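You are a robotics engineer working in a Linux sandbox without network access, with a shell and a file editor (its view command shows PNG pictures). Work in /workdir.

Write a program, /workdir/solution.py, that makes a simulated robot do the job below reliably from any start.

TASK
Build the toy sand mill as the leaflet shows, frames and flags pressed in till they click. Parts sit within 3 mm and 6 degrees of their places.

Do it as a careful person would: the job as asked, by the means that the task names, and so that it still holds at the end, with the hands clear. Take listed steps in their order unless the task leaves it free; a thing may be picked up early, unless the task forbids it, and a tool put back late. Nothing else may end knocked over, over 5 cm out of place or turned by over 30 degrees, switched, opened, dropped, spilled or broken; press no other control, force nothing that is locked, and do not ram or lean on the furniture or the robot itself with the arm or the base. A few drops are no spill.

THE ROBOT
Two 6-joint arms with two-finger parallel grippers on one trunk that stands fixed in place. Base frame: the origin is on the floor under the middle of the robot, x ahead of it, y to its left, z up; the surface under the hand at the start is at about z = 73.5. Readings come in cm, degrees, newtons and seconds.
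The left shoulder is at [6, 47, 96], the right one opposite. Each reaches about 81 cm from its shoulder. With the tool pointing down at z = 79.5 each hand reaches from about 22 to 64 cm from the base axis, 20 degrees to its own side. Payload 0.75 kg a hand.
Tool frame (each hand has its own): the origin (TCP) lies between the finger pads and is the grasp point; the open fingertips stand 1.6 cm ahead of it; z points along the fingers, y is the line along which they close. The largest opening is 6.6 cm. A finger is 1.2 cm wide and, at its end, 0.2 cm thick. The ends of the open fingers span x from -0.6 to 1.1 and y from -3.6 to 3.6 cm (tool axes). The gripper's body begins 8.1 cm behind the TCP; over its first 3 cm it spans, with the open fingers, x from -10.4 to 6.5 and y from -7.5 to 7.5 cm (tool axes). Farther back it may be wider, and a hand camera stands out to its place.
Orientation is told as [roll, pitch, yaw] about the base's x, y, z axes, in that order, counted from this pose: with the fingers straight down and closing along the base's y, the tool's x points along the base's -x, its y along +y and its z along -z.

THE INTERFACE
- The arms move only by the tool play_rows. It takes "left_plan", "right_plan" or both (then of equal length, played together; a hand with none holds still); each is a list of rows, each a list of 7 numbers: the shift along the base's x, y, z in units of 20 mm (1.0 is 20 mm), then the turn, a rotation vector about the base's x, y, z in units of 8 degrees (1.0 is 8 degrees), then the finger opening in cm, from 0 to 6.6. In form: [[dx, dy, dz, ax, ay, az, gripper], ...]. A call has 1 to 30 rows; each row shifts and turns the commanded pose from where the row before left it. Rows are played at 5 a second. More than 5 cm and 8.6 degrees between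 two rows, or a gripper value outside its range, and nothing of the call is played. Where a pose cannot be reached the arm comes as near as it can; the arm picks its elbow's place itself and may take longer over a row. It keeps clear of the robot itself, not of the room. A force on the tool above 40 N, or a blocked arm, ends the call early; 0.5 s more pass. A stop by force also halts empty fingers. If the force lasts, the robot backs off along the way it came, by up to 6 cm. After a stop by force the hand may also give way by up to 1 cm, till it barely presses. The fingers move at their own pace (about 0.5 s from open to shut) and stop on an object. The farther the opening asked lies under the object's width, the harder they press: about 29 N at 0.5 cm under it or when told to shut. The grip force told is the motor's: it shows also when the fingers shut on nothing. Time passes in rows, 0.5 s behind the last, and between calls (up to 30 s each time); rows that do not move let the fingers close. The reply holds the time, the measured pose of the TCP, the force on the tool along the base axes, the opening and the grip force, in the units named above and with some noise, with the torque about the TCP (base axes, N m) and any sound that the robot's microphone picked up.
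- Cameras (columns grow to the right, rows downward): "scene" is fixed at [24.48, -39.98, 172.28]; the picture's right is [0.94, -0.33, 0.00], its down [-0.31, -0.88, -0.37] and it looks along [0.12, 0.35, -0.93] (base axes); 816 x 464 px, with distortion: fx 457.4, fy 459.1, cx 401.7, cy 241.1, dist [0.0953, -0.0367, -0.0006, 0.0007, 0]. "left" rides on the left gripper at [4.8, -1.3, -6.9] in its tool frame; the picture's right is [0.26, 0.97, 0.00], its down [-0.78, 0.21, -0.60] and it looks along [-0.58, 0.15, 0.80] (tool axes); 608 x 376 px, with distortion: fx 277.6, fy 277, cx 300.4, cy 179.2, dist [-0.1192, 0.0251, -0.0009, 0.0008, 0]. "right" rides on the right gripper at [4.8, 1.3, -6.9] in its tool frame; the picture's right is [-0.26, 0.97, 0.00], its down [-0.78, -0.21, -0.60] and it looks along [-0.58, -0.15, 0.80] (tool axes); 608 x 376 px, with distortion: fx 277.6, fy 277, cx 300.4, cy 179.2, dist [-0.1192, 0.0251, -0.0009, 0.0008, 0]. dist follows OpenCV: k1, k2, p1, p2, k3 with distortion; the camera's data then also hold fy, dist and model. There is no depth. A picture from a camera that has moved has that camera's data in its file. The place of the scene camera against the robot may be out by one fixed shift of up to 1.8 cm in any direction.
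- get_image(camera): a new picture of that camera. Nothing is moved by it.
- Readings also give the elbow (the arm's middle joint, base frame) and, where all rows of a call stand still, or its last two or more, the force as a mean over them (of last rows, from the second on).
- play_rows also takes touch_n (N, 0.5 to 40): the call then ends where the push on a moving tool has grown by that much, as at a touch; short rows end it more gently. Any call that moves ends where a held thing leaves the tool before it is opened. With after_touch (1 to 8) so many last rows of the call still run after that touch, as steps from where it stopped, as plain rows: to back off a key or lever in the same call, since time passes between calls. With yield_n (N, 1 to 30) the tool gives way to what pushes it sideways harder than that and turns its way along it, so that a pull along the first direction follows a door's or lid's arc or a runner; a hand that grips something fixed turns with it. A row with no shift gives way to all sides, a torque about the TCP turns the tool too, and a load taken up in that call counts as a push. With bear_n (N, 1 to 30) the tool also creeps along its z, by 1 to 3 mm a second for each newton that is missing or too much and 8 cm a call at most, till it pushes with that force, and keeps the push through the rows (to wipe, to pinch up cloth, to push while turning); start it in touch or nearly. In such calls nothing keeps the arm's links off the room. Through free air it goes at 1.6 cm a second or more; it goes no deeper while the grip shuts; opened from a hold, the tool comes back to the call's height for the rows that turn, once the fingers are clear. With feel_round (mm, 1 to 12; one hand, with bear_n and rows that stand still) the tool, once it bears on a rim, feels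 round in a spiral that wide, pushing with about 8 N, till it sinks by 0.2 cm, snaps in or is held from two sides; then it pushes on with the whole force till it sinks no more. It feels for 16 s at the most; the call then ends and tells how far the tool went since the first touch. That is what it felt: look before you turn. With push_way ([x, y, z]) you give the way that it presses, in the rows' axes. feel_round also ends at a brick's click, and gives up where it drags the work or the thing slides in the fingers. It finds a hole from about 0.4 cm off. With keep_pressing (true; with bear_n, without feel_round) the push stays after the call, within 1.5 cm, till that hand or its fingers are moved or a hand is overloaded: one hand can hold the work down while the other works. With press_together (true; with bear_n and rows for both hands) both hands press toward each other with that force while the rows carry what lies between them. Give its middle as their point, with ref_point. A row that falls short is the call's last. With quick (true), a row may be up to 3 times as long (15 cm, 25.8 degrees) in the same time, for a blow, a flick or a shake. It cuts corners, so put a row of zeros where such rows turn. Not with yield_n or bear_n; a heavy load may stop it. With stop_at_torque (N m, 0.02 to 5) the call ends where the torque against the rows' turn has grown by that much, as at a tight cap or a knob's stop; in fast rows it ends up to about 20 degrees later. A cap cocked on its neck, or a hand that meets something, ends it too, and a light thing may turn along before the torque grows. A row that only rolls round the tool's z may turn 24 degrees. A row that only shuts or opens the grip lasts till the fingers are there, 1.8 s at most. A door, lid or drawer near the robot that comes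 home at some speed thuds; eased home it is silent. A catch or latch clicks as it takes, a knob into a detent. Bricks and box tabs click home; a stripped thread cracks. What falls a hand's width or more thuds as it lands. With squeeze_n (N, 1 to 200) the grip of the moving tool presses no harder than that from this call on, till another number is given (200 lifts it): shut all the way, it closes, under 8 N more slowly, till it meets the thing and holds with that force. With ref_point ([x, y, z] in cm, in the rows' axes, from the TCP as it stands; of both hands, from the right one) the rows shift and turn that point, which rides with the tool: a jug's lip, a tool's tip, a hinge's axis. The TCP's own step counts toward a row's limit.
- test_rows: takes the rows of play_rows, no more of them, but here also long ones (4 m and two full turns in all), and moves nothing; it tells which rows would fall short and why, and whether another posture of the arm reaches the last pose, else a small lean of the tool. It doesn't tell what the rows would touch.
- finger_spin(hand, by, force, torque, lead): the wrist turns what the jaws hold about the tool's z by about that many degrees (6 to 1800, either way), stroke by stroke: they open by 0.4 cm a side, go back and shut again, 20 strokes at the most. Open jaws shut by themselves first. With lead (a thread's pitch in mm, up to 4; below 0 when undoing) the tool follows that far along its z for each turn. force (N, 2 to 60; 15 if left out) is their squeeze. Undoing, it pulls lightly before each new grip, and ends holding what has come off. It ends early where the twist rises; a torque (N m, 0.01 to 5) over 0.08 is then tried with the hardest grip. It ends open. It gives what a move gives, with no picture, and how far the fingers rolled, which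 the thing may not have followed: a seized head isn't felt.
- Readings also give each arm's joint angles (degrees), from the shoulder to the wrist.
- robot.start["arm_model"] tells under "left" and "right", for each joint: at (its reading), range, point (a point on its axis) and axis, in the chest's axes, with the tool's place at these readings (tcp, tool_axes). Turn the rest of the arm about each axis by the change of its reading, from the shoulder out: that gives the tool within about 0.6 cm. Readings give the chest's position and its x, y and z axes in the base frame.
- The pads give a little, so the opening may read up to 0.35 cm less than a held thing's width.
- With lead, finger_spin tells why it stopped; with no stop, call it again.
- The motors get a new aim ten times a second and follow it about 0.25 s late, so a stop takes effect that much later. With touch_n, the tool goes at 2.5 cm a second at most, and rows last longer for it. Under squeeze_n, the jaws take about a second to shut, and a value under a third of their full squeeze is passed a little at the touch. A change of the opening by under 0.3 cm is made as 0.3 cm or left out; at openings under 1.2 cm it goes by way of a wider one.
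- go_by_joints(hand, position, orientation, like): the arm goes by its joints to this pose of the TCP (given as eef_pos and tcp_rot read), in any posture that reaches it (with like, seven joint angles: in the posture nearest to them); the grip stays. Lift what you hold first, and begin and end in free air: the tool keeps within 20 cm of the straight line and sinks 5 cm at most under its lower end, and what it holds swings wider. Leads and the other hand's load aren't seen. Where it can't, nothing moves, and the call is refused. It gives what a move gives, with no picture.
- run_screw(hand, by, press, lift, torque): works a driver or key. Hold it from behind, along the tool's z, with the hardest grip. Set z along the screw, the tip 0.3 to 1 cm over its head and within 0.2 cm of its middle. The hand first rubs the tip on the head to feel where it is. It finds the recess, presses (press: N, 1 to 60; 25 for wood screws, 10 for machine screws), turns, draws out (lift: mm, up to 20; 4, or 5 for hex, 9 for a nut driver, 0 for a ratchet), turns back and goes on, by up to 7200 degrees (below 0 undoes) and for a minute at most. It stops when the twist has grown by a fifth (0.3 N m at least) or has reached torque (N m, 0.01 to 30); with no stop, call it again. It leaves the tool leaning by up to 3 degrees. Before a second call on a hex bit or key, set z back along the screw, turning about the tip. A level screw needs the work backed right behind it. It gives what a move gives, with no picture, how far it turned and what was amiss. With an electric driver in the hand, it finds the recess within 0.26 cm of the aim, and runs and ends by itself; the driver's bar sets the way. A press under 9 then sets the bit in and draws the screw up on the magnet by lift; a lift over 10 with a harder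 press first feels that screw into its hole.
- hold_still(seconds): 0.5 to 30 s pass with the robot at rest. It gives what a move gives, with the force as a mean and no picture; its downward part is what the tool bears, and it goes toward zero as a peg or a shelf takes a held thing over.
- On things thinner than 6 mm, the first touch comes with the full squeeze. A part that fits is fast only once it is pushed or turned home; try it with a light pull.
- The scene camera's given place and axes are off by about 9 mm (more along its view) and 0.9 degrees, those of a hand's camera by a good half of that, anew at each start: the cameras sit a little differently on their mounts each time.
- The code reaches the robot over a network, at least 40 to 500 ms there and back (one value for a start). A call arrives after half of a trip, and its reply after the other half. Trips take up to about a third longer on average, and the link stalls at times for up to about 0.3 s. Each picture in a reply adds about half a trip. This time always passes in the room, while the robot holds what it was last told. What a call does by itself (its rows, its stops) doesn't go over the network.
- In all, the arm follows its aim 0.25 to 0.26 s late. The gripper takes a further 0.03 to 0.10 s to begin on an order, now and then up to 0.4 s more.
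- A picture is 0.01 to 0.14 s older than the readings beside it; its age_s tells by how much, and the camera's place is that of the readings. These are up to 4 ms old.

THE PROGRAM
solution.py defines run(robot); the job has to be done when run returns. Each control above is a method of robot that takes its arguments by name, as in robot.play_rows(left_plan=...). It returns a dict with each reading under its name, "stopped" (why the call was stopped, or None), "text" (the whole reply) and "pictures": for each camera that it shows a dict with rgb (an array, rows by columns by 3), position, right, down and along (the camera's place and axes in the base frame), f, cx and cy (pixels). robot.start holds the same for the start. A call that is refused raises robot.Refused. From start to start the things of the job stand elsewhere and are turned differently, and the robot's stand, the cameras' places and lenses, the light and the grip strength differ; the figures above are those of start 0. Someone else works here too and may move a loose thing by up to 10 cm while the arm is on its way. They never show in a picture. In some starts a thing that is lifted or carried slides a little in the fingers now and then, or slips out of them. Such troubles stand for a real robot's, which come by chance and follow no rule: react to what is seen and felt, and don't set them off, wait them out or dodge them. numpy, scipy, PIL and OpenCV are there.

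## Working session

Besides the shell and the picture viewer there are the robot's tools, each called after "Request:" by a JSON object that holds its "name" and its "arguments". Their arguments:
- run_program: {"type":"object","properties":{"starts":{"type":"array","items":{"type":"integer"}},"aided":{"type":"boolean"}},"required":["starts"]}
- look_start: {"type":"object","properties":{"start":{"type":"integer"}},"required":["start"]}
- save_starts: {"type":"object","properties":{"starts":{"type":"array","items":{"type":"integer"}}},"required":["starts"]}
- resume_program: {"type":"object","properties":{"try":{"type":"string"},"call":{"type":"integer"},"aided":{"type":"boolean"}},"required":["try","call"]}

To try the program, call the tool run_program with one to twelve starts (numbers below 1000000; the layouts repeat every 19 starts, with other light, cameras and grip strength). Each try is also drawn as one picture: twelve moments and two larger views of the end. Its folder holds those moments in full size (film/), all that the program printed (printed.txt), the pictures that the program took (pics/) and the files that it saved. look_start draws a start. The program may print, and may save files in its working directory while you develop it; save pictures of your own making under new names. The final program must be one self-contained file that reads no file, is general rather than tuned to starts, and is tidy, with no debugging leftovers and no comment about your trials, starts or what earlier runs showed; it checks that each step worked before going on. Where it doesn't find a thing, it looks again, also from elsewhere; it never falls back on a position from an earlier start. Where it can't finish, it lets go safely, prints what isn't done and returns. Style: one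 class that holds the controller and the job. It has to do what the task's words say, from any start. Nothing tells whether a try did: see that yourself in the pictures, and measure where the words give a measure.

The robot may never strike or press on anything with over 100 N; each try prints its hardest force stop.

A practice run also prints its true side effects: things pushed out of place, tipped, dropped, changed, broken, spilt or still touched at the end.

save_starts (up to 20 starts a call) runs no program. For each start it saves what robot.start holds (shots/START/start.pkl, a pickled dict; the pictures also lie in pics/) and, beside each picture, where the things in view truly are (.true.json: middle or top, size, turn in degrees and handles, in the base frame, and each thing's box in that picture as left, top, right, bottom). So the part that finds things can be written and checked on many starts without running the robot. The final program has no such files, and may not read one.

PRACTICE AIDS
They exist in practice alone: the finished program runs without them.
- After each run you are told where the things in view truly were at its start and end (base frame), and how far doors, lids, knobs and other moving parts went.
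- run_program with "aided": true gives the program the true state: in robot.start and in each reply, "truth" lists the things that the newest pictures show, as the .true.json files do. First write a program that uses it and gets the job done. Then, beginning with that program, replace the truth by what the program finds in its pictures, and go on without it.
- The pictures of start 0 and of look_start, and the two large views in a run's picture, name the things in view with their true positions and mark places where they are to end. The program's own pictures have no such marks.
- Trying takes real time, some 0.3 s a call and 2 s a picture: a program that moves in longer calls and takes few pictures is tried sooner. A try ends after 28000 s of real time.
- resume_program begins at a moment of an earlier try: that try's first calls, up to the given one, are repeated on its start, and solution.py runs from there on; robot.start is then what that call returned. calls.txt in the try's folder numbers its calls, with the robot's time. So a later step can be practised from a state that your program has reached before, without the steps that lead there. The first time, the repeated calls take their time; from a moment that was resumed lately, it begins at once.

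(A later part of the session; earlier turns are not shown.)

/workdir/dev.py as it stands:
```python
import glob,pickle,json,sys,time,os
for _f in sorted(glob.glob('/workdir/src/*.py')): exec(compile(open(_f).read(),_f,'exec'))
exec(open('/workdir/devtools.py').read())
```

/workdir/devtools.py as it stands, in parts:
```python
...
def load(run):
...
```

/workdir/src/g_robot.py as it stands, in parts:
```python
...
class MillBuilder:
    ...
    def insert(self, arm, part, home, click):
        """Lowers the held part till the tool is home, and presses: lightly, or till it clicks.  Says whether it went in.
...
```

View /workdir/tmp/m.png

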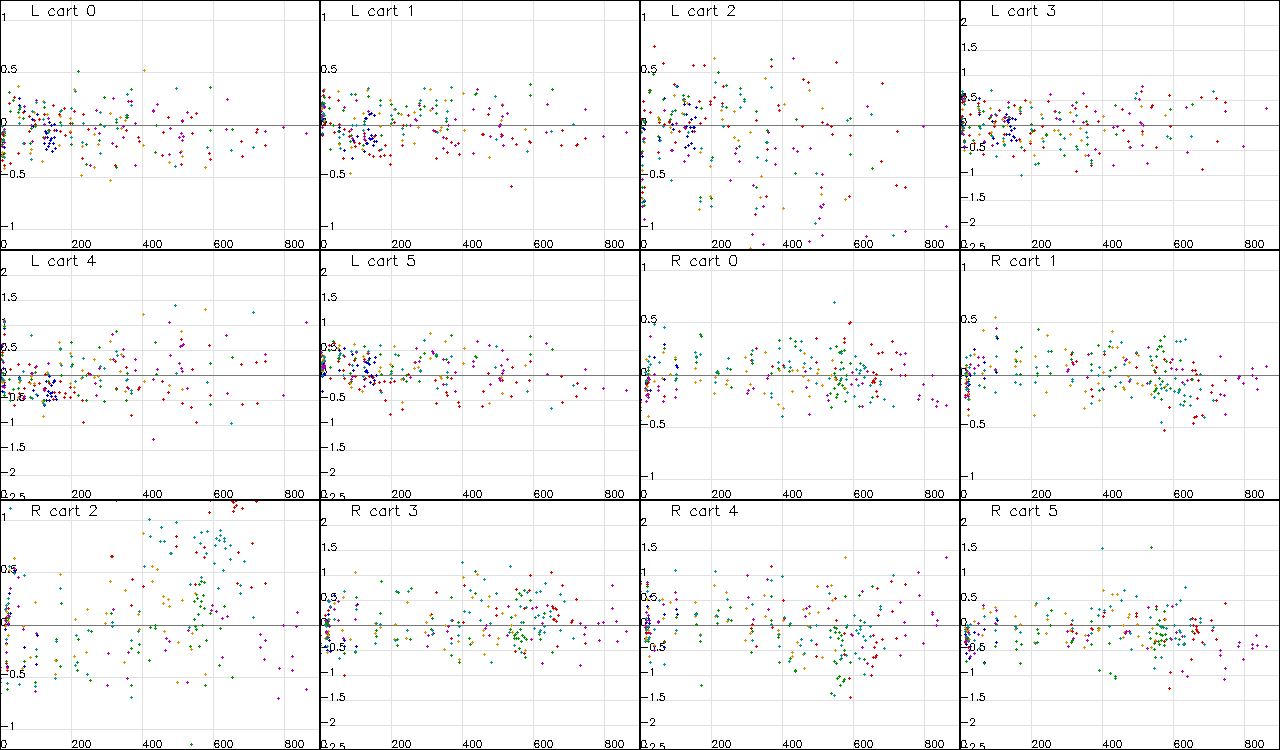

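```bash
cd /workdir && cat > tmp/j3.py <<'E'
import sys; sys.path.insert(0,'/workdir')
from dev import *
D=pickle.load(open('tmp/jd.pkl','rb'))
for d in D:
    if d.run==sys.argv[1] and int(sys.argv[2])<=d.i<int(sys.argv[3]): print(d.i,d.h[0],len(d.C),'%.1f'%(d.t1-d.t0),'T' if d.rot<1e-3 else ' ',' '.join('%5.2f %5.2f %5.2f |'%x for x in zip(d.c1-d.c0,d.q1-d.q0,d.c1-d.q1)))
E
python tmp/j3.py 014_start15 248 292; echo; grep -n 'creep\|insert' runs/014_start16/log.txt | tail -16 | head -4 | cut -c1-60;  python tmp/j3.py 014_start4 520 540
```

```text
248 l 21 5.5   32.46 32.52  0.07 |  1.14 -1.43  0.43 |  0.57  0.83  0.01 |  0.24  0.28 -0.20 | -0.91 -1.20 -0.91 | 77.69 77.53  0.13 |
249 r 3 1.5    3.22  2.98 -0.00 | -10.35 -9.94 -1.30 | -4.73 -3.83 -0.87 | 52.24 50.58  0.91 | -2.80 -2.84 -0.13 | -62.54 -61.21 -0.85 |
252 l 3 2.3   -0.48 -0.49  0.10 |  1.85  2.17  0.09 | -0.81 -0.50 -0.36 | -0.05 -0.02 -0.23 | -1.34 -0.82 -1.34 | -0.25 -0.18  0.07 |
253 l 1 0.9    0.32 -0.02  0.44 | -1.16  0.08 -1.16 | -0.45 -0.36 -0.45 |  0.01  0.03 -0.25 |  0.77  0.06 -0.63 |  0.07 -0.03  0.17 |
256 l 1 1.9   -0.60 -0.24  0.08 |  2.02  0.61  0.25 | -0.73 -0.37 -0.82 |  0.01  0.08 -0.31 | -1.20 -0.91 -0.92 | -0.47 -0.35  0.04 |
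257 l 2 1.1 T -0.24 -0.18  0.02 |  0.99  1.06  0.18 | -1.75 -1.83 -0.73 |  0.01 -0.07 -0.23 |  0.75  0.26 -0.43 | -0.25 -0.06 -0.15 |
258 l 2 1.2 T -0.16 -0.15  0.01 | -0.01  0.08  0.09 |  0.06 -0.15 -0.52 |  0.00  0.00 -0.23 | -0.05  0.07 -0.56 | -0.16 -0.15 -0.16 |
259 l 2 1.1 T -0.03 -0.03  0.02 | -0.09  0.01 -0.02 |  0.22 -0.03 -0.27 | -0.00  0.00 -0.23 | -0.13  0.01 -0.70 | -0.02 -0.03 -0.15 |
260 l 2 1.2 T  0.01 -0.00  0.03 | -0.10  0.04 -0.16 |  0.24 -0.06  0.03 | -0.00  0.00 -0.23 | -0.14  0.02 -0.85 |  0.01 -0.00 -0.14 |
261 l 3 1.3 T -0.00  0.01  0.02 |  0.54  0.07  0.31 | -0.00  0.18 -0.16 | -0.00 -0.04 -0.19 | -0.54 -0.67 -0.73 |  0.01  0.03 -0.16 |
262 l 3 1.4 T  0.00 -0.04  0.06 |  0.54  0.02  0.83 |  0.00  0.01 -0.16 | -0.00  0.06 -0.26 | -0.54 -0.15 -1.12 |  0.01 -0.06 -0.09 |
263 l 1 0.9    0.17  0.02  0.21 | -2.39  0.00 -1.57 | -0.67 -0.58 -0.25 |  0.03 -0.12 -0.11 |  1.36  1.15 -0.90 |  0.29  0.05  0.15 |
264 l 2 1.2    0.94  0.91  0.24 | -1.37 -0.90 -2.04 |  2.20  1.12  0.82 |  0.21  0.20 -0.10 |  1.85  1.75 -0.80 |  0.92  1.13 -0.06 |
267 l 1 1.9   -0.33 -0.04 -0.05 | -0.19 -0.36 -1.86 |  0.01  0.39  0.44 | -0.64 -0.33 -0.41 | -1.11 -0.89 -1.03 | -0.60 -0.43 -0.22 |
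270 l 1 1.9   -0.41 -0.45 -0.01 |  2.02  0.30 -0.14 | -0.89 -0.08 -0.37 |  0.05  0.01 -0.37 | -0.86 -0.76 -1.13 | -0.34 -0.44 -0.12 |
271 l 2 1.1 T -0.20 -0.21 -0.01 |  0.96  0.66  0.15 | -1.49 -1.10 -0.76 |  0.01 -0.04 -0.32 |  0.53  0.02 -0.63 | -0.22 -0.20 -0.15 |
272 l 2 1.2 T -0.10 -0.05 -0.06 |  0.40  0.67 -0.12 | -0.41 -1.01 -0.16 |  0.00  0.00 -0.32 |  0.01  0.34 -0.95 | -0.10 -0.05 -0.19 |
273 l 2 1.1 T -0.06 -0.17  0.04 | -0.22 -0.04 -0.30 |  0.54  0.08  0.30 | -0.00 -0.03 -0.29 | -0.32 -0.13 -1.14 | -0.06 -0.06 -0.19 |
274 l 2 1.2 T  0.12 -0.01  0.17 | -0.29  0.09 -0.68 |  0.67 -0.11  1.09 | -0.01  0.00 -0.29 | -0.38  0.02 -1.54 |  0.13 -0.11  0.05 |
275 l 3 1.3 T  0.00 -0.01  0.19 |  0.54 -0.04 -0.10 |  0.00  0.51  0.57 | -0.00  0.03 -0.32 | -0.54 -0.69 -1.38 |  0.01 -0.01  0.07 |
276 l 3 1.6 T  0.00 -0.00  0.19 |  0.54  0.05  0.39 |  0.00 -0.07  0.64 | -0.00 -0.07 -0.26 | -0.54 -0.17 -1.76 |  0.01  0.02  0.06 |
277 l 1 0.9   -0.05  0.01  0.13 | -2.38  0.03 -2.01 | -1.22 -0.59  0.01 |  0.01 -0.09 -0.17 |  1.98  1.23 -1.01 |  0.01  0.11 -0.04 |
278 l 3 1.4    1.01  0.90  0.24 | -1.62 -1.89 -1.74 |  2.71  2.14  0.58 |  0.32  0.19 -0.04 |  1.49  1.41 -0.93 |  1.00  0.93  0.04 |
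281 l 1 2.0   -0.41 -0.24  0.07 | -0.16 -0.11 -1.79 |  0.62  0.71  0.50 | -0.75 -0.22 -0.56 | -2.34 -2.33 -0.94 |  0.12  0.07  0.09 |
284 l 1 2.0   -0.26 -0.21  0.02 |  1.88  0.27 -0.19 | -0.29 -0.08  0.29 | -0.15 -0.07 -0.64 | -1.00 -0.39 -1.54 | -0.84 -0.68 -0.08 |
285 l 2 1.1 T -0.26 -0.19 -0.06 |  1.14  0.96 -0.01 | -1.74 -1.05 -0.39 |  0.01 -0.10 -0.52 |  0.59 -0.19 -0.76 | -0.28 -0.16 -0.21 |
286 l 2 1.2 T -0.17 -0.36  0.14 |  0.56  0.42  0.13 | -1.13 -1.13 -0.39 |  0.01  0.01 -0.52 |  0.56  0.71 -0.90 | -0.19 -0.28 -0.12 |
287 l 2 1.2 T  0.18  0.01  0.31 |  0.22  0.27  0.08 | -0.15 -0.20 -0.34 | -0.01 -0.06 -0.46 | -0.07  0.06 -1.02 |  0.18  0.03  0.04 |
288 l 2 1.1 T  0.20  0.06  0.45 |  0.11  0.28 -0.09 | -0.26 -0.39 -0.20 | -0.00 -0.03 -0.43 |  0.15  0.02 -0.89 |  0.20  0.07  0.17 |
289 l 3 1.3 T  0.00  0.03  0.41 |  0.54  0.21  0.24 |  0.00 -0.25  0.05 | -0.01  0.00 -0.43 | -0.54  0.04 -1.47 |  0.02  0.03  0.15 |
290 l 3 1.4 T  0.00 -0.01  0.43 |  0.54  0.11  0.66 |  0.00 -0.19  0.24 | -0.01 -0.04 -0.40 | -0.54 -0.33 -1.67 |  0.02 -0.10  0.27 |
291 l 1 1.0   -0.27  0.03  0.13 | -2.67  0.08 -2.08 | -0.71 -0.76  0.29 |  0.07 -0.09 -0.24 |  1.66  1.04 -1.04 | -0.21  0.13 -0.07 |

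470:   creep [451 t666 cpu101] 4 [ 0.68  0.22 -0.01] [-0.1  
473:  insert [453 t668 cpu101] False False
483:   creep [465 t679 cpu102] 2 [0.67 0.51 0.13] [ 0.03 -0.
486:  insert [467 t682 cpu102] False False
521 r 3 2.2   -0.98 -0.82  0.14 |  2.85  1.44 -0.39 | -2.82 -2.42  0.55 |  0.04  0.39 -0.42 | -1.14 -1.04 -1.57 | -1.58 -1.07  0.07 |
524 r 2 2.1   -0.41 -0.42  0.15 |  1.96  2.15 -0.58 | -3.25 -3.65  0.95 | -0.60 -0.49 -0.53 |  1.01  1.10 -1.65 |  0.30 -0.04  0.41 |
525 r 2 1.0 T -0.15 -0.05  0.05 |  1.04  1.01 -0.55 | -1.51 -1.26  0.70 | -0.00 -0.00 -0.53 |  0.48  0.25 -1.43 | -0.14 -0.04  0.32 |
526 r 2 1.0 T -0.19 -0.30  0.15 |  0.70  0.75 -0.60 | -1.23 -1.21  0.68 | -0.00 -0.01 -0.53 |  0.54  0.47 -1.36 | -0.17 -0.17  0.32 |
527 r 2 0.9 T  0.08 -0.01  0.24 |  0.05  0.06 -0.60 | -0.21 -0.10  0.57 |  0.00 -0.00 -0.52 |  0.16  0.04 -1.24 |  0.09 -0.01  0.42 |
528 r 2 1.0 T  0.09  0.01  0.32 | -0.00  0.27 -0.88 | -0.12 -0.70  1.16 |  0.00  0.00 -0.52 |  0.12  0.43 -1.56 |  0.10  0.03  0.48 |
529 r 3 1.2 T  0.00 -0.02  0.34 |  0.42  0.23 -0.69 |  0.00 -0.02  1.17 | -0.00  0.02 -0.54 | -0.42  0.01 -1.99 | -0.02 -0.02  0.49 |
530 r 3 1.1 T  0.00  0.03  0.31 |  0.42  0.29 -0.55 | -0.00 -0.17  1.34 | -0.00 -0.02 -0.52 | -0.42 -0.34 -2.07 | -0.02  0.01  0.46 |
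531 r 3 1.2 T -0.00 -0.01  0.32 |  0.42  0.40 -0.53 |  0.00  0.05  1.29 | -0.00 -0.05 -0.47 | -0.42 -0.54 -1.95 | -0.02  0.07  0.37 |
532 r 3 1.2   -0.03  0.05  0.25 |  0.36 -0.12 -0.05 |  1.35  1.09  1.56 |  0.17 -0.08 -0.22 | -0.57 -0.92 -1.61 |  0.08  0.01  0.45 |
533 r 3 1.2    0.05  0.01  0.29 | -1.16  0.03 -1.24 | -0.50 -0.05  1.10 | -0.11  0.05 -0.38 |  0.08  0.10 -1.64 | -0.00  0.01  0.44 |
534 r 2 1.2 T  0.00  0.01  0.28 |  0.00  0.03 -1.27 |  0.00 -0.13  1.23 |  0.00  0.03 -0.42 |  0.00 -0.04 -1.60 |  0.00  0.01  0.43 |
535 r 12 3.0    0.06 -0.04  0.38 |  1.72  1.21 -0.76 | -11.02 -10.87  1.09 |  0.08  0.08 -0.41 |  9.91  9.52 -1.21 | -0.03  0.32  0.08 |
538 r 22 6.7   -42.48 -41.77 -0.33 | -20.86 -22.55  0.93 | 62.87 64.18 -0.23 |  0.51 -0.03  0.13 | -41.86 -42.25 -0.81 | 86.28 86.28  0.07 |
```

```bash
cd /workdir && ls && wc -l src/*.py && sed -n 1,420p src/g_robot.py
```

```text
base.py
build.sh
dev.py
devtools.py
devwrap.py
e1.py
e2.py
e3.py
e4.py
e5.py
ed.py
kin.py
par.sh
pics
runs
shapes.py
shots
solution.py
src
start0
t_full.py
t_joint.py
t_survey.py
tmp
   80 src/a_geom.py
   86 src/b_kin.py
   92 src/c_mesh.py
   51 src/cc_hand.py
  213 src/d_parts.py
  298 src/e_vision.py
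  158 src/f_search.py
  740 src/g_robot.py
 1718 total
# --------------------------------------------------------------------------------- controller

ROW = np.array([2.0, 2, 2, 8, 8, 8])                        # One unit of each number of a row.
SAG = np.array([0, 0.45, -0.2, 0, 1.0, 0])                  # How far each joint hangs past its command.
FRICTION = np.array([0.2, 0.76, 0.36, 0.28, 0.4, 0.32])     # How far it trails a moving command.
SPRING = np.array([200.0, 246, 170, 90, 90, 60])            # Its stiffness in N m per radian.
SIGHT = {hand: unit(np.array([-0.45, -0.12 * side, 0.885])) for hand, side in SIDE.items()}   # Between the fingers.

# Where the left hand looks to see its half of the table, and how it is turned: x, y, yaw, tilt.
SURVEY = (43, 22, 0, -5), (47, -2, -60, 8), (42, 20, -100, -5), (38, 38, -10, -10), (55, 27, 0, 0), (42, 30, 70, 0)
MIDDLE = -4.0       # The y of the line between the two halves.
WORK_AREA = (27, -56), (50, 48)     # Where a part may be put down for a while.
SLACK, LEAST_SLACK = 1.2, 0.7       # How much wider than a part the fingers open.
HANDS_APART = 4.5   # The room that the two hands leave between them.


class MillBuilder:
    """Drives the two arms and builds the mill with them."""

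    def __init__(self, robot):
        self.robot = robot
        self.arms = {hand: self.new_arm(hand) for hand in SIDE}
        self.things, self.basin, self.boards = [], None, []
        self.clicked = False
        self.take_in(robot.start)

    # ------------------------------------------------------------------------------ readings

    @staticmethod
    def told_tool(reply, hand):
        rotation = Rotation.from_euler("xyz", reply[hand + "_tcp_rot"], degrees=True).as_matrix()
        return pose(reply[hand + "_eef_pos"], rotation @ DOWN)

    @staticmethod
    def told_camera(picture):
        axes = np.array([picture["right"], picture["down"], picture["along"]]).T
        return pose(picture["position"], Rotation.from_matrix(axes).as_matrix())

    def new_arm(self, hand):
        """An arm's state.  `bias` is what its true joint angles have more than the readings."""
        tool, picture = self.told_tool(self.robot.start, hand), self.robot.start["pictures"][hand]
        mount = inv(tool) @ self.told_camera(picture)
        return SimpleNamespace(
            hand=hand, command=pose(tool[:3, 3], DOWN), opening=WIDEST, bias=np.zeros(6), sag=SAG.copy(),
            told_mount=mount, mount=mount, white=white_of(picture["rgb"]))

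    def set_joints(self, arm, told):
        arm.q = inverse(arm.hand, told) + arm.bias
        arm.pose = forward(arm.hand, arm.q)

    def take_in(self, reply):
        self.reply = reply
        self.clicked |= any("heard" in line and ("snap" in line or "click" in line) for line in reply["text"].split("\n"))
        for hand, arm in self.arms.items():
            self.set_joints(arm, self.told_tool(reply, hand))
            arm.width = reply[hand + "_width"]

    def look(self, arm, picture=None):
        """A view from this arm's camera."""
        picture = picture or self.robot.get_image(camera=arm.hand)["pictures"][arm.hand]
        self.set_joints(arm, self.told_camera(picture) @ inv(arm.told_mount))
        view = make_view(picture, arm.white, arm.pose @ arm.mount)
        view.arm, view.readings = arm, arm.q - arm.bias
        for hand, each in self.arms.items():
            view.tools[hand] = each.pose
            block_fingers(view, each.pose, each.width)
        return view

    # -------------------------------------------------------------------------------- motion

    @staticmethod
    def command_for(arm, q, way=0.0):
        """The pose to ask for so that the joints, which move the given way, end at these angles."""
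        return forward(arm.hand, q - arm.bias - arm.sag + FRICTION * np.tanh(way / 0.15))

    def play(self, arm, commands):
        """Plays a list of commanded poses, one a row."""
        rows = []
        for command in commands:
            step = offset(arm.command, command)
            count = int(max(norm(step[:3]) / 4.9, norm(step[3:]) / 8.5)) + 1
            rows += [[*(step / count / ROW).tolist(), float(arm.opening)]] * count
            arm.command = command
        for first in range(0, len(rows), 30):
            self.take_in(self.robot.play_rows(**{arm.hand + "_plan": rows[first:first + 30]}))
            why = self.reply["stopped"] or "out of reach" in self.reply["text"] and "out of reach"
            if why:
                self.reset_command(arm)
                raise RuntimeError(f"the {arm.hand} arm stopped short: {why}")

    def reset_command(self, arm):
        """Commands an arm to stay where it is, so that its command is known again."""
        arm.command = self.command_for(arm, arm.q)
        angles = Rotation.from_matrix(arm.command[:3, :3] @ DOWN).as_euler("xyz", degrees=True)
        with suppress(self.robot.Refused):
            self.take_in(self.robot.go_by_joints(hand=arm.hand, position=arm.command[:3, 3].tolist(),
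                                                 orientation=angles.tolist(), like=self.reply[arm.hand + "_joint angles"]))

    def glide(self, arm, stops, step=2.5):
        """Moves the joints through these stops, `step` cm a row."""
        path = joint_path(arm.hand, [arm.q, *stops], step)
        self.play(arm, [self.command_for(arm, b, b - a) for a, b in zip([arm.q, *path], path)])

    def set_fingers(self, arm, opening):
        arm.opening = min(opening, WIDEST)
        self.play(arm, [arm.command] * 2)

    # ---------------------------------------------------------------------- finding things

    def fit_mount(self, arm, picture):
        """Finds where the camera truly sits on the hand, from the outlines of the fingers."""
        view = self.look(arm, picture)
        view.pose, view.blocked = arm.mount, 0 * view.blocked
        fingers = SimpleNamespace(mesh=mesh(finger_faces(arm.width, (3.4, 0))), colour="black", core=None)
        loosen(view, 0.5, 0.4)
        fit([view], [thing(fingers, pose())], (30, 20, 12, 7, 5, 3, 2, 2))
        arm.mount = view.pose

    @staticmethod
    def aimed(arm, point, yaw, tilt, distance):
        """The tool pose from which the camera sees a point between the fingers."""
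        return pose(point, attitude(yaw, tilt)) @ pose(-arm.mount[:3, 3] - distance * SIGHT[arm.hand])

    def survey_poses(self, arm):
        side = SIDE[arm.hand]
        return [self.aimed(arm, (x, MIDDLE - side * (y - MIDDLE), TABLE), -side * yaw, tilt, 39) for x, y, yaw, tilt in SURVEY]

    def calibrate(self, views):
        """Finds the errors of the joints' readings, from the boards and the basin, which lie still and level."""
        (near, right), (far, left) = TABLE_TOP
        regions = {"basin": TABLE_TOP, "frame board": ((near, MIDDLE), (far, left)), "wheel board": ((near, right), (far, MIDDLE))}
        finds = [(view, search([view], KINDS[name], [], region)) for view in views for name, region in regions.items()]
        finds = [(view, find) for view, find in finds if find and find.merit > 0.3]
        if {find.kind.name for _, find in finds} != set(regions):
            raise RuntimeError("the basin and the two boards were not all found")
        sightings = [(view, list(regions).index(find.kind.name), inv(view.pose) @ find.pose,
                      np.linalg.cholesky(np.linalg.inv(4 * find.spread + np.diag([0.02] * 3 + [0.09] * 3))).T)
                     for view, find in finds]

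        def unpack(numbers):
            return (dict(zip(SIDE, numbers[:12].reshape(2, 6))),
                    [pose((x, y, TABLE), turn(yaw * Z)) for x, y, yaw in numbers[12:].reshape(3, 3)])

        def errors(numbers):
            biases, places = unpack(numbers)
            result = [numbers[:12] / 2.5]
            for view, index, relative, weight in sightings:
                seen = forward(view.arm.hand, view.readings + biases[view.arm.hand]) @ view.arm.mount @ relative
                result.append(weight @ offset(nearest_twin(KINDS["basin"], seen, places[index]), places[index]))
            return np.concatenate(result)

        best = [max((find for _, find in finds if find.kind.name == name), key=lambda find: find.merit) for name in regions]
        numbers = np.r_[np.zeros(12), np.ravel([(*find.pose[:2, 3], heading(find.pose[:, 0])) for find in best])]
        for loss in ("soft_l1", "cauchy"):
            numbers = least_squares(errors, numbers, loss=loss, f_scale=2.0, max_nfev=25).x
        biases, places = unpack(numbers)
        for hand, arm in self.arms.items():
            arm.bias = biases[hand]
        for view in views:
            view.pose = forward(view.arm.hand, view.readings + view.arm.bias) @ view.arm.mount
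        self.things = [thing(KINDS[name], place) for name, place in zip(regions, places)]
        self.basin, *self.boards = self.things
        self.take_in(self.reply)

    def survey(self):
        """Looks the table over with both hands and finds every part."""
        views = []
        for hand, arm in self.arms.items():
            self.fit_mount(arm, self.robot.start["pictures"][hand])
            views.append(self.look(arm, self.robot.start["pictures"][hand]))
        for hand, arm in self.arms.items():
            self.park(self.arms[OTHER[hand]])
            for tool in self.survey_poses(arm):
                self.travel(arm, tool)
                views.append(self.look(arm))
        self.calibrate(views)
        self.read_label(views)
        for name, _, _ in LEAFLET:
            for _ in range(1 + KINDS[name].clicks):
                part = search(views[2:], KINDS[name], self.things)
                if convincing(part):
                    self.things.append(part)

    def read_label(self, views):
        """Turns the basin's axes so that its label, which is not blue, is at -y."""
        strip = np.linspace((-2.5, -4.2, 0.4), (2.5, -4.2, 0.4), 12)
        yellow = np.zeros(2)
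        for view in views:
            pixels = pixels_of(view, apply(self.basin.pose, [strip, strip * (1, -1, 1)]))
            colours = sample(view.image, pixels)
            yellow += (in_picture(view, pixels) & (colours[..., 0] - colours[..., 2] > 0.12)).sum(1)
        if yellow[1] > yellow[0]:
            self.basin.pose = self.basin.pose @ self.basin.kind.twins[1]

    def others(self, part):
        return [each for each in self.things if each is not part]

    def group(self, base):
        """A base and all that is set into it."""
        return [each for each in self.things if base is each or base is each.base]

    def vantage(self, arm, point, yaw, distance):
        """A free pose from which the hand sees a point from above, turned about as asked, or None."""
        tree, options = self.obstacles(), []
        for more, tilt, farther in product(range(-180, 180, 15), (-10, 0, 12, 25), (0, 2, 4, 9, 15)):
            tool = self.aimed(arm, point, yaw + more, tilt, distance + farther)
            q = posture(arm.hand, tool)
            if q is not None and tool[2, 3] > TABLE + 12.5:
                options.append((strain(q) + abs(more) / 40 + abs(tilt) / 15 + farther / 4, q, tool))
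        options.sort(key=lambda option: option[0])
        return next((tool for _, q, tool in options if self.room(arm_balls(arm.hand, q, WIDEST), tree) > 2), None)

    def find(self, its_kind, near=None, known=None):
        """Looks for a part that is none of the known things: around a point first, then all over the table."""
        arms = [arm for arm in self.arms.values() if not self.load_of(arm)]
        stops = [(arm, tool) for arm in arms for tool in self.survey_poses(arm)]
        if near is not None:
            arms.sort(key=lambda arm: norm(near - SHOULDER[arm.hand]))
            point = np.r_[near[:2], TABLE + 1]
            stops[:0] = [(arm, self.vantage(arm, point, heading(point - SHOULDER[arm.hand]) + more, 34))
                         for arm in arms for more in (0, 70, -70)]
        views, tree = [], self.obstacles()
        for arm, tool in stops:
            if tool is None or self.room(arm_balls(arm.hand, inverse(arm.hand, tool), WIDEST), tree) < 1:
                continue
            arm.opening = WIDEST
            self.travel(arm, tool)
            views.append(self.look(arm))
            part = search(views[-3:], its_kind, known or self.things) if len(views) > 1 else None
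            if convincing(part):
                return part
        raise RuntimeError(f"no {its_kind.name} was found")

    def find_again(self, part):
        """Looks for a part, or for the basin with all that is in it, that is not where it was."""
        known = [each for each in self.others(part) if each.base is not part]
        found = self.find(part.kind, middle_of(part), known)
        part.pose, part.base, part.lost = nearest_twin(part.kind, found.pose, place_of(part)), None, False

    @staticmethod
    def lose(part, why):
        attach(part, None)
        part.lost = True
        raise RuntimeError(f"the {part.kind.name} {why}")

    # ------------------------------------------------------------------------ keeping clear

    def load_of(self, arm):
        return next((part for part in self.things if part.base is arm), None)

    def floor(self, points):
        """Height of the table or of a board under each point."""
        on_board = [(np.abs(apply(inv(board.pose), points)[:, :2]) - BOARD_HALF < 0.15).all(1) for board in self.boards]
        return TABLE + BOARD * np.any(on_board, 0)

    def obstacles(self, without=None, extra=()):
        """Points of all that stands on the table and on the boards, ready to be asked for the nearest."""
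        standing = [each for each in self.others(without) if not (each.base and each.base.hand)]
        points = np.vstack([0 * Z] + [apply(place_of(each), each.kind.cloud) for each in (*standing, *extra)])
        return cKDTree(points[np.abs(points[:, 2] - self.floor(points) + 0.4) > 0.65], balanced_tree=False)

    def room(self, balls, tree):
        """The room that a hand has beyond what it needs.  The fingertips may touch the floor."""
        centres, radius, need = balls[:, :3], balls[:, 3], balls[:, 4]
        beside = tree.query(centres, eps=0.1, distance_upper_bound=7.5)[0]
        return (np.minimum(beside, centres[:, 2] - self.floor(centres) + 0.6) - radius - need).min()

    def route(self, arm, tool):
        """The lowest way to a pose over all that stands between: joint stops, and whether the other arm is clear."""
        hand, tree, load = arm.hand, self.obstacles(), self.load_of(arm)
        other, width = self.arms[OTHER[hand]], max(arm.width, arm.opening)
        its_balls = arm_balls(other.hand, other.q, other.width)
        points = load and apply(load.pose, thinned(load.kind.cloud, 1.2))
        end, best = inverse(hand, tool), None
        if end is None:
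            raise RuntimeError(f"the {hand} arm does not reach that far")
        for more in (None, 0, 3, 6, 10, 14, 19, 25):
            top = max(arm.pose[2, 3], tool[2, 3]) + (more or 0)
            stops = [inverse(hand, raised(hand, p, top - p[2, 3])) for p in (arm.pose, tool) if top > p[2, 3] + 0.5]
            stops = [np.clip(q, JOINT_LOW, JOINT_HIGH) for q in stops if more is not None] + [end]
            balls = [arm_balls(hand, q, width, points) for q in [arm.q] + joint_path(hand, [arm.q] + stops, 2.5)]
            gaps = np.array([gap_between(each, its_balls) for each in balls])
            clear = gaps.min() > min(HANDS_APART, gaps[0]) - 1
            spare = np.array([self.room(each, tree) for each in balls])
            gone = np.cumsum([0] + [norm(b - a, axis=1).mean() for a, b in zip(balls, balls[1:])])
            need = np.minimum(np.minimum(spare[0] + 0.25 * gone, spare[-1] + 0.25 * (gone[-1] - gone)) - 0.5, 2.0)
            margin = min((spare - need).min(), 0) + (0 if clear or load else gaps.min() - HANDS_APART)
            if not best or margin > best[0] + 0.1:
                best = margin, stops, clear
            if best[0] > -0.1:
                break
        return best[1:]

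    def travel(self, arm, tool):
        """Takes a hand to a pose in free air.  The other one makes way if it has to."""
        stops, clear = self.route(arm, tool)
        if not clear:
            other = self.arms[OTHER[arm.hand]]
            self.glide(other, self.route(other, self.parked(other))[0], 3.0)
            stops, _ = self.route(arm, tool)
        self.glide(arm, stops, 2.2 if self.load_of(arm) else 3.5)
        arm.sag = SAG + np.clip(0.5 * (arm.sag - SAG + arm.q - stops[-1]), -1, 1)

    @staticmethod
    def parked(arm):
        return pose((32, -38 * SIDE[arm.hand], 103), attitude(18 * SIDE[arm.hand]))

    def park(self, arm):
        self.travel(arm, self.parked(arm))

    # ---------------------------------------------------------------------------- fine moves

    def nudge(self, arm, tool, point):
        """One short step toward a pose.  What counts most is a point given in the tool's axes."""
        here, there = arm.pose @ pose(point), tool @ pose(point)
        weight = np.array([50, 50, 30, 3, 3, 4])
        slope = weight[:, None] * jacobian(arm.hand, arm.q, here[:3, 3])
        way = np.linalg.solve(slope.T @ slope + 2 * np.eye(6), slope.T @ (weight * offset(here, there)))
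        wanted = arm.q + way
        self.glide(arm, [wanted], 0.7)
        arm.sag = SAG + np.clip(arm.sag - SAG + 0.5 * (arm.q - wanted), -2, 2)
        return offset(arm.pose @ pose(point), there)

    def settle(self, arm, tool, point, tolerance, tries=4):
        """Steps till the point is within the tolerance and the hand is straight."""
        for _ in range(tries):
            error = self.nudge(arm, tool, point)
            if norm(error[:2]) < tolerance and abs(error[2]) < tolerance and norm(error[3:]) < 1:
                break

    def creep(self, arm, tool, point):
        """Closes the last gap to a pose.  The joints go on the way they came, so their friction does not tell."""
        for share in (0.6, 0.9, 1, 1):
            error = apply(tool, point) - apply(arm.pose, point)
            if norm(error[:2]) < 0.04 and abs(error[2]) < 0.08:
                break
            self.play(arm, [moved(arm.command, part * share * error) for part in (0.5, 1)])

    def lift(self, arm, by, step=0.5):
        """Moves the hand straight from where it is."""
        count = int(norm(by) / 1.5) + 1
        stops = [inverse(arm.hand, moved(arm.pose, by * (k + 1) / count)) for k in range(count)]
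        if any(q is None or q[2] < JOINT_LOW[2] - 6 for q in stops):
            stops = [inverse(arm.hand, raised(arm.hand, arm.pose, by[2]))]
        self.glide(arm, stops, step)

    def push(self, arm, q, point, force, rows=3):
        """Winds up the soft joints so that, at these angles, a point presses with this force and no other."""
        slope = jacobian(arm.hand, q, point)[:3]
        wind = np.degrees(np.degrees(slope.T @ force) / 100 / SPRING)
        start, end = inverse(arm.hand, arm.command), inverse(arm.hand, self.command_for(arm, q + wind, wind))
        self.play(arm, [forward(arm.hand, each) for each in np.linspace(start, end, rows + 1)[1:]])

    # ------------------------------------------------------------------------------ planning

    @staticmethod
    def site(its_pose, base=None, supports=()):
        """A place for a part, in the axes of its base."""
        return SimpleNamespace(pose=its_pose, base=base, supports=supports)

    @staticmethod
    def site_pose(site):
        """Where a site is now, following the parts on which it lies."""
        shifts = [offset(site.pose, each.pose @ inv(each.seat) @ site.pose) for each in site.supports if each.kind.axis is None]
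        shifts += [np.r_[apply(each.pose, apply(inv(each.seat), site.pose[:3, 3])) - site.pose[:3, 3], 0 * Z]
                   for each in site.supports if each.kind.axis is Z]
        return carrier_of(site) @ moved(site.pose, *np.mean(shifts or [np.zeros(6)], 0).reshape(2, 3))

    def way_in(self, part, site, hand):
        """The shifts from a site through which a hand brings a part: from above and from its own side.

        The funnel and the sieve come down beside the mill and go in level, under a pennant.
        """
        along, across = carrier_of(site)[:3, :2].T
        inward = unit((SHOULDER[hand] - self.site_pose(site)[:3, 3]) * (1, 1, 0))
        sideways = np.cross(Z, inward)
        lead = 0.8 * inward + np.copysign(0.65, sideways @ along) * sideways
        way = [1.6 * lead + 2.2 * Z, 1.1 * lead + 0.9 * Z]
        if site.base is self.basin and part.kind.name in ("funnel", "sieve"):
            beside = along + np.copysign(3.2, across @ inward) * across
            way = [beside + 4.5 * Z, beside + 0.55 * Z, 0.55 * beside + 0.4 * Z]
        return np.array(way + [0.55 * lead + 0.38 * Z]) + part.kind.entry * Z

    def above_floor(self, tool, width):
        """The tool pose raised so that the fingertips just touch the floor, if they were below it."""
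        tips = apply(tool, fingertips(width))
        return moved(tool, np.clip((self.floor(tips) - tips[:, 2]).max(), 0, 0.6) * Z)

    def holds(self, part, place, ways, slack, grips=None, least=-0.2):
        """The hands and grips that can hold a part in this place and along each hand's way, with cost and tool pose."""
        place = levelled(part.kind, place)
        tree, around, found = self.obstacles(part, [thing(part.kind, place)]), self.obstacles(part), {}
        for hand, (number, each) in product(ways, enumerate(grips or part.kind.grips)):
            width, options = min(each.width + slack, WIDEST), []
            for twin in part.kind.twins:
                tool = place @ twin @ each.tool
                if tool[2, 2] < -0.42 and abs(tool[2, 1]) < 0.65 and posture(hand, tool) is not None:
                    stops = [self.above_floor(tool, width)] + [moved(tool, shift) for shift in ways[hand]]
                    joints = [posture(hand, stop) for stop in stops]
                    cost = max(map(strain, joints)) + 2 * (1 + tool[2, 2]) + 12 * tool[2, 1] ** 2 + each.cost / 2
                    options.append((cost, tool, joints))
            best = np.inf
            for cost, tool, joints in sorted(options, key=lambda option: option[0]):
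                if cost >= best:
                    break
                spare = self.room(arm_balls(hand, joints[0], width), tree)
                for q in joints[1:] if spare > least else ():
                    spare = min(spare, self.room(arm_balls(hand, q, each.width), around))
                cost += 14 * max(0.4 - spare, 0) ** 2
                if spare > least and cost < best:
                    best, found[hand, number] = cost, SimpleNamespace(cost=cost, tool=tool)
        return found

    def site_holds(self, part, site):
        ways = {hand: self.way_in(part, site, hand)[:-1] for hand in SIDE}
        return self.holds(part, self.site_pose(site), ways, LEAST_SLACK if site.base is self.basin else SLACK)

    @staticmethod
    def link(here, there):
        """The cheapest hold that two places have in common, and its cost."""
```

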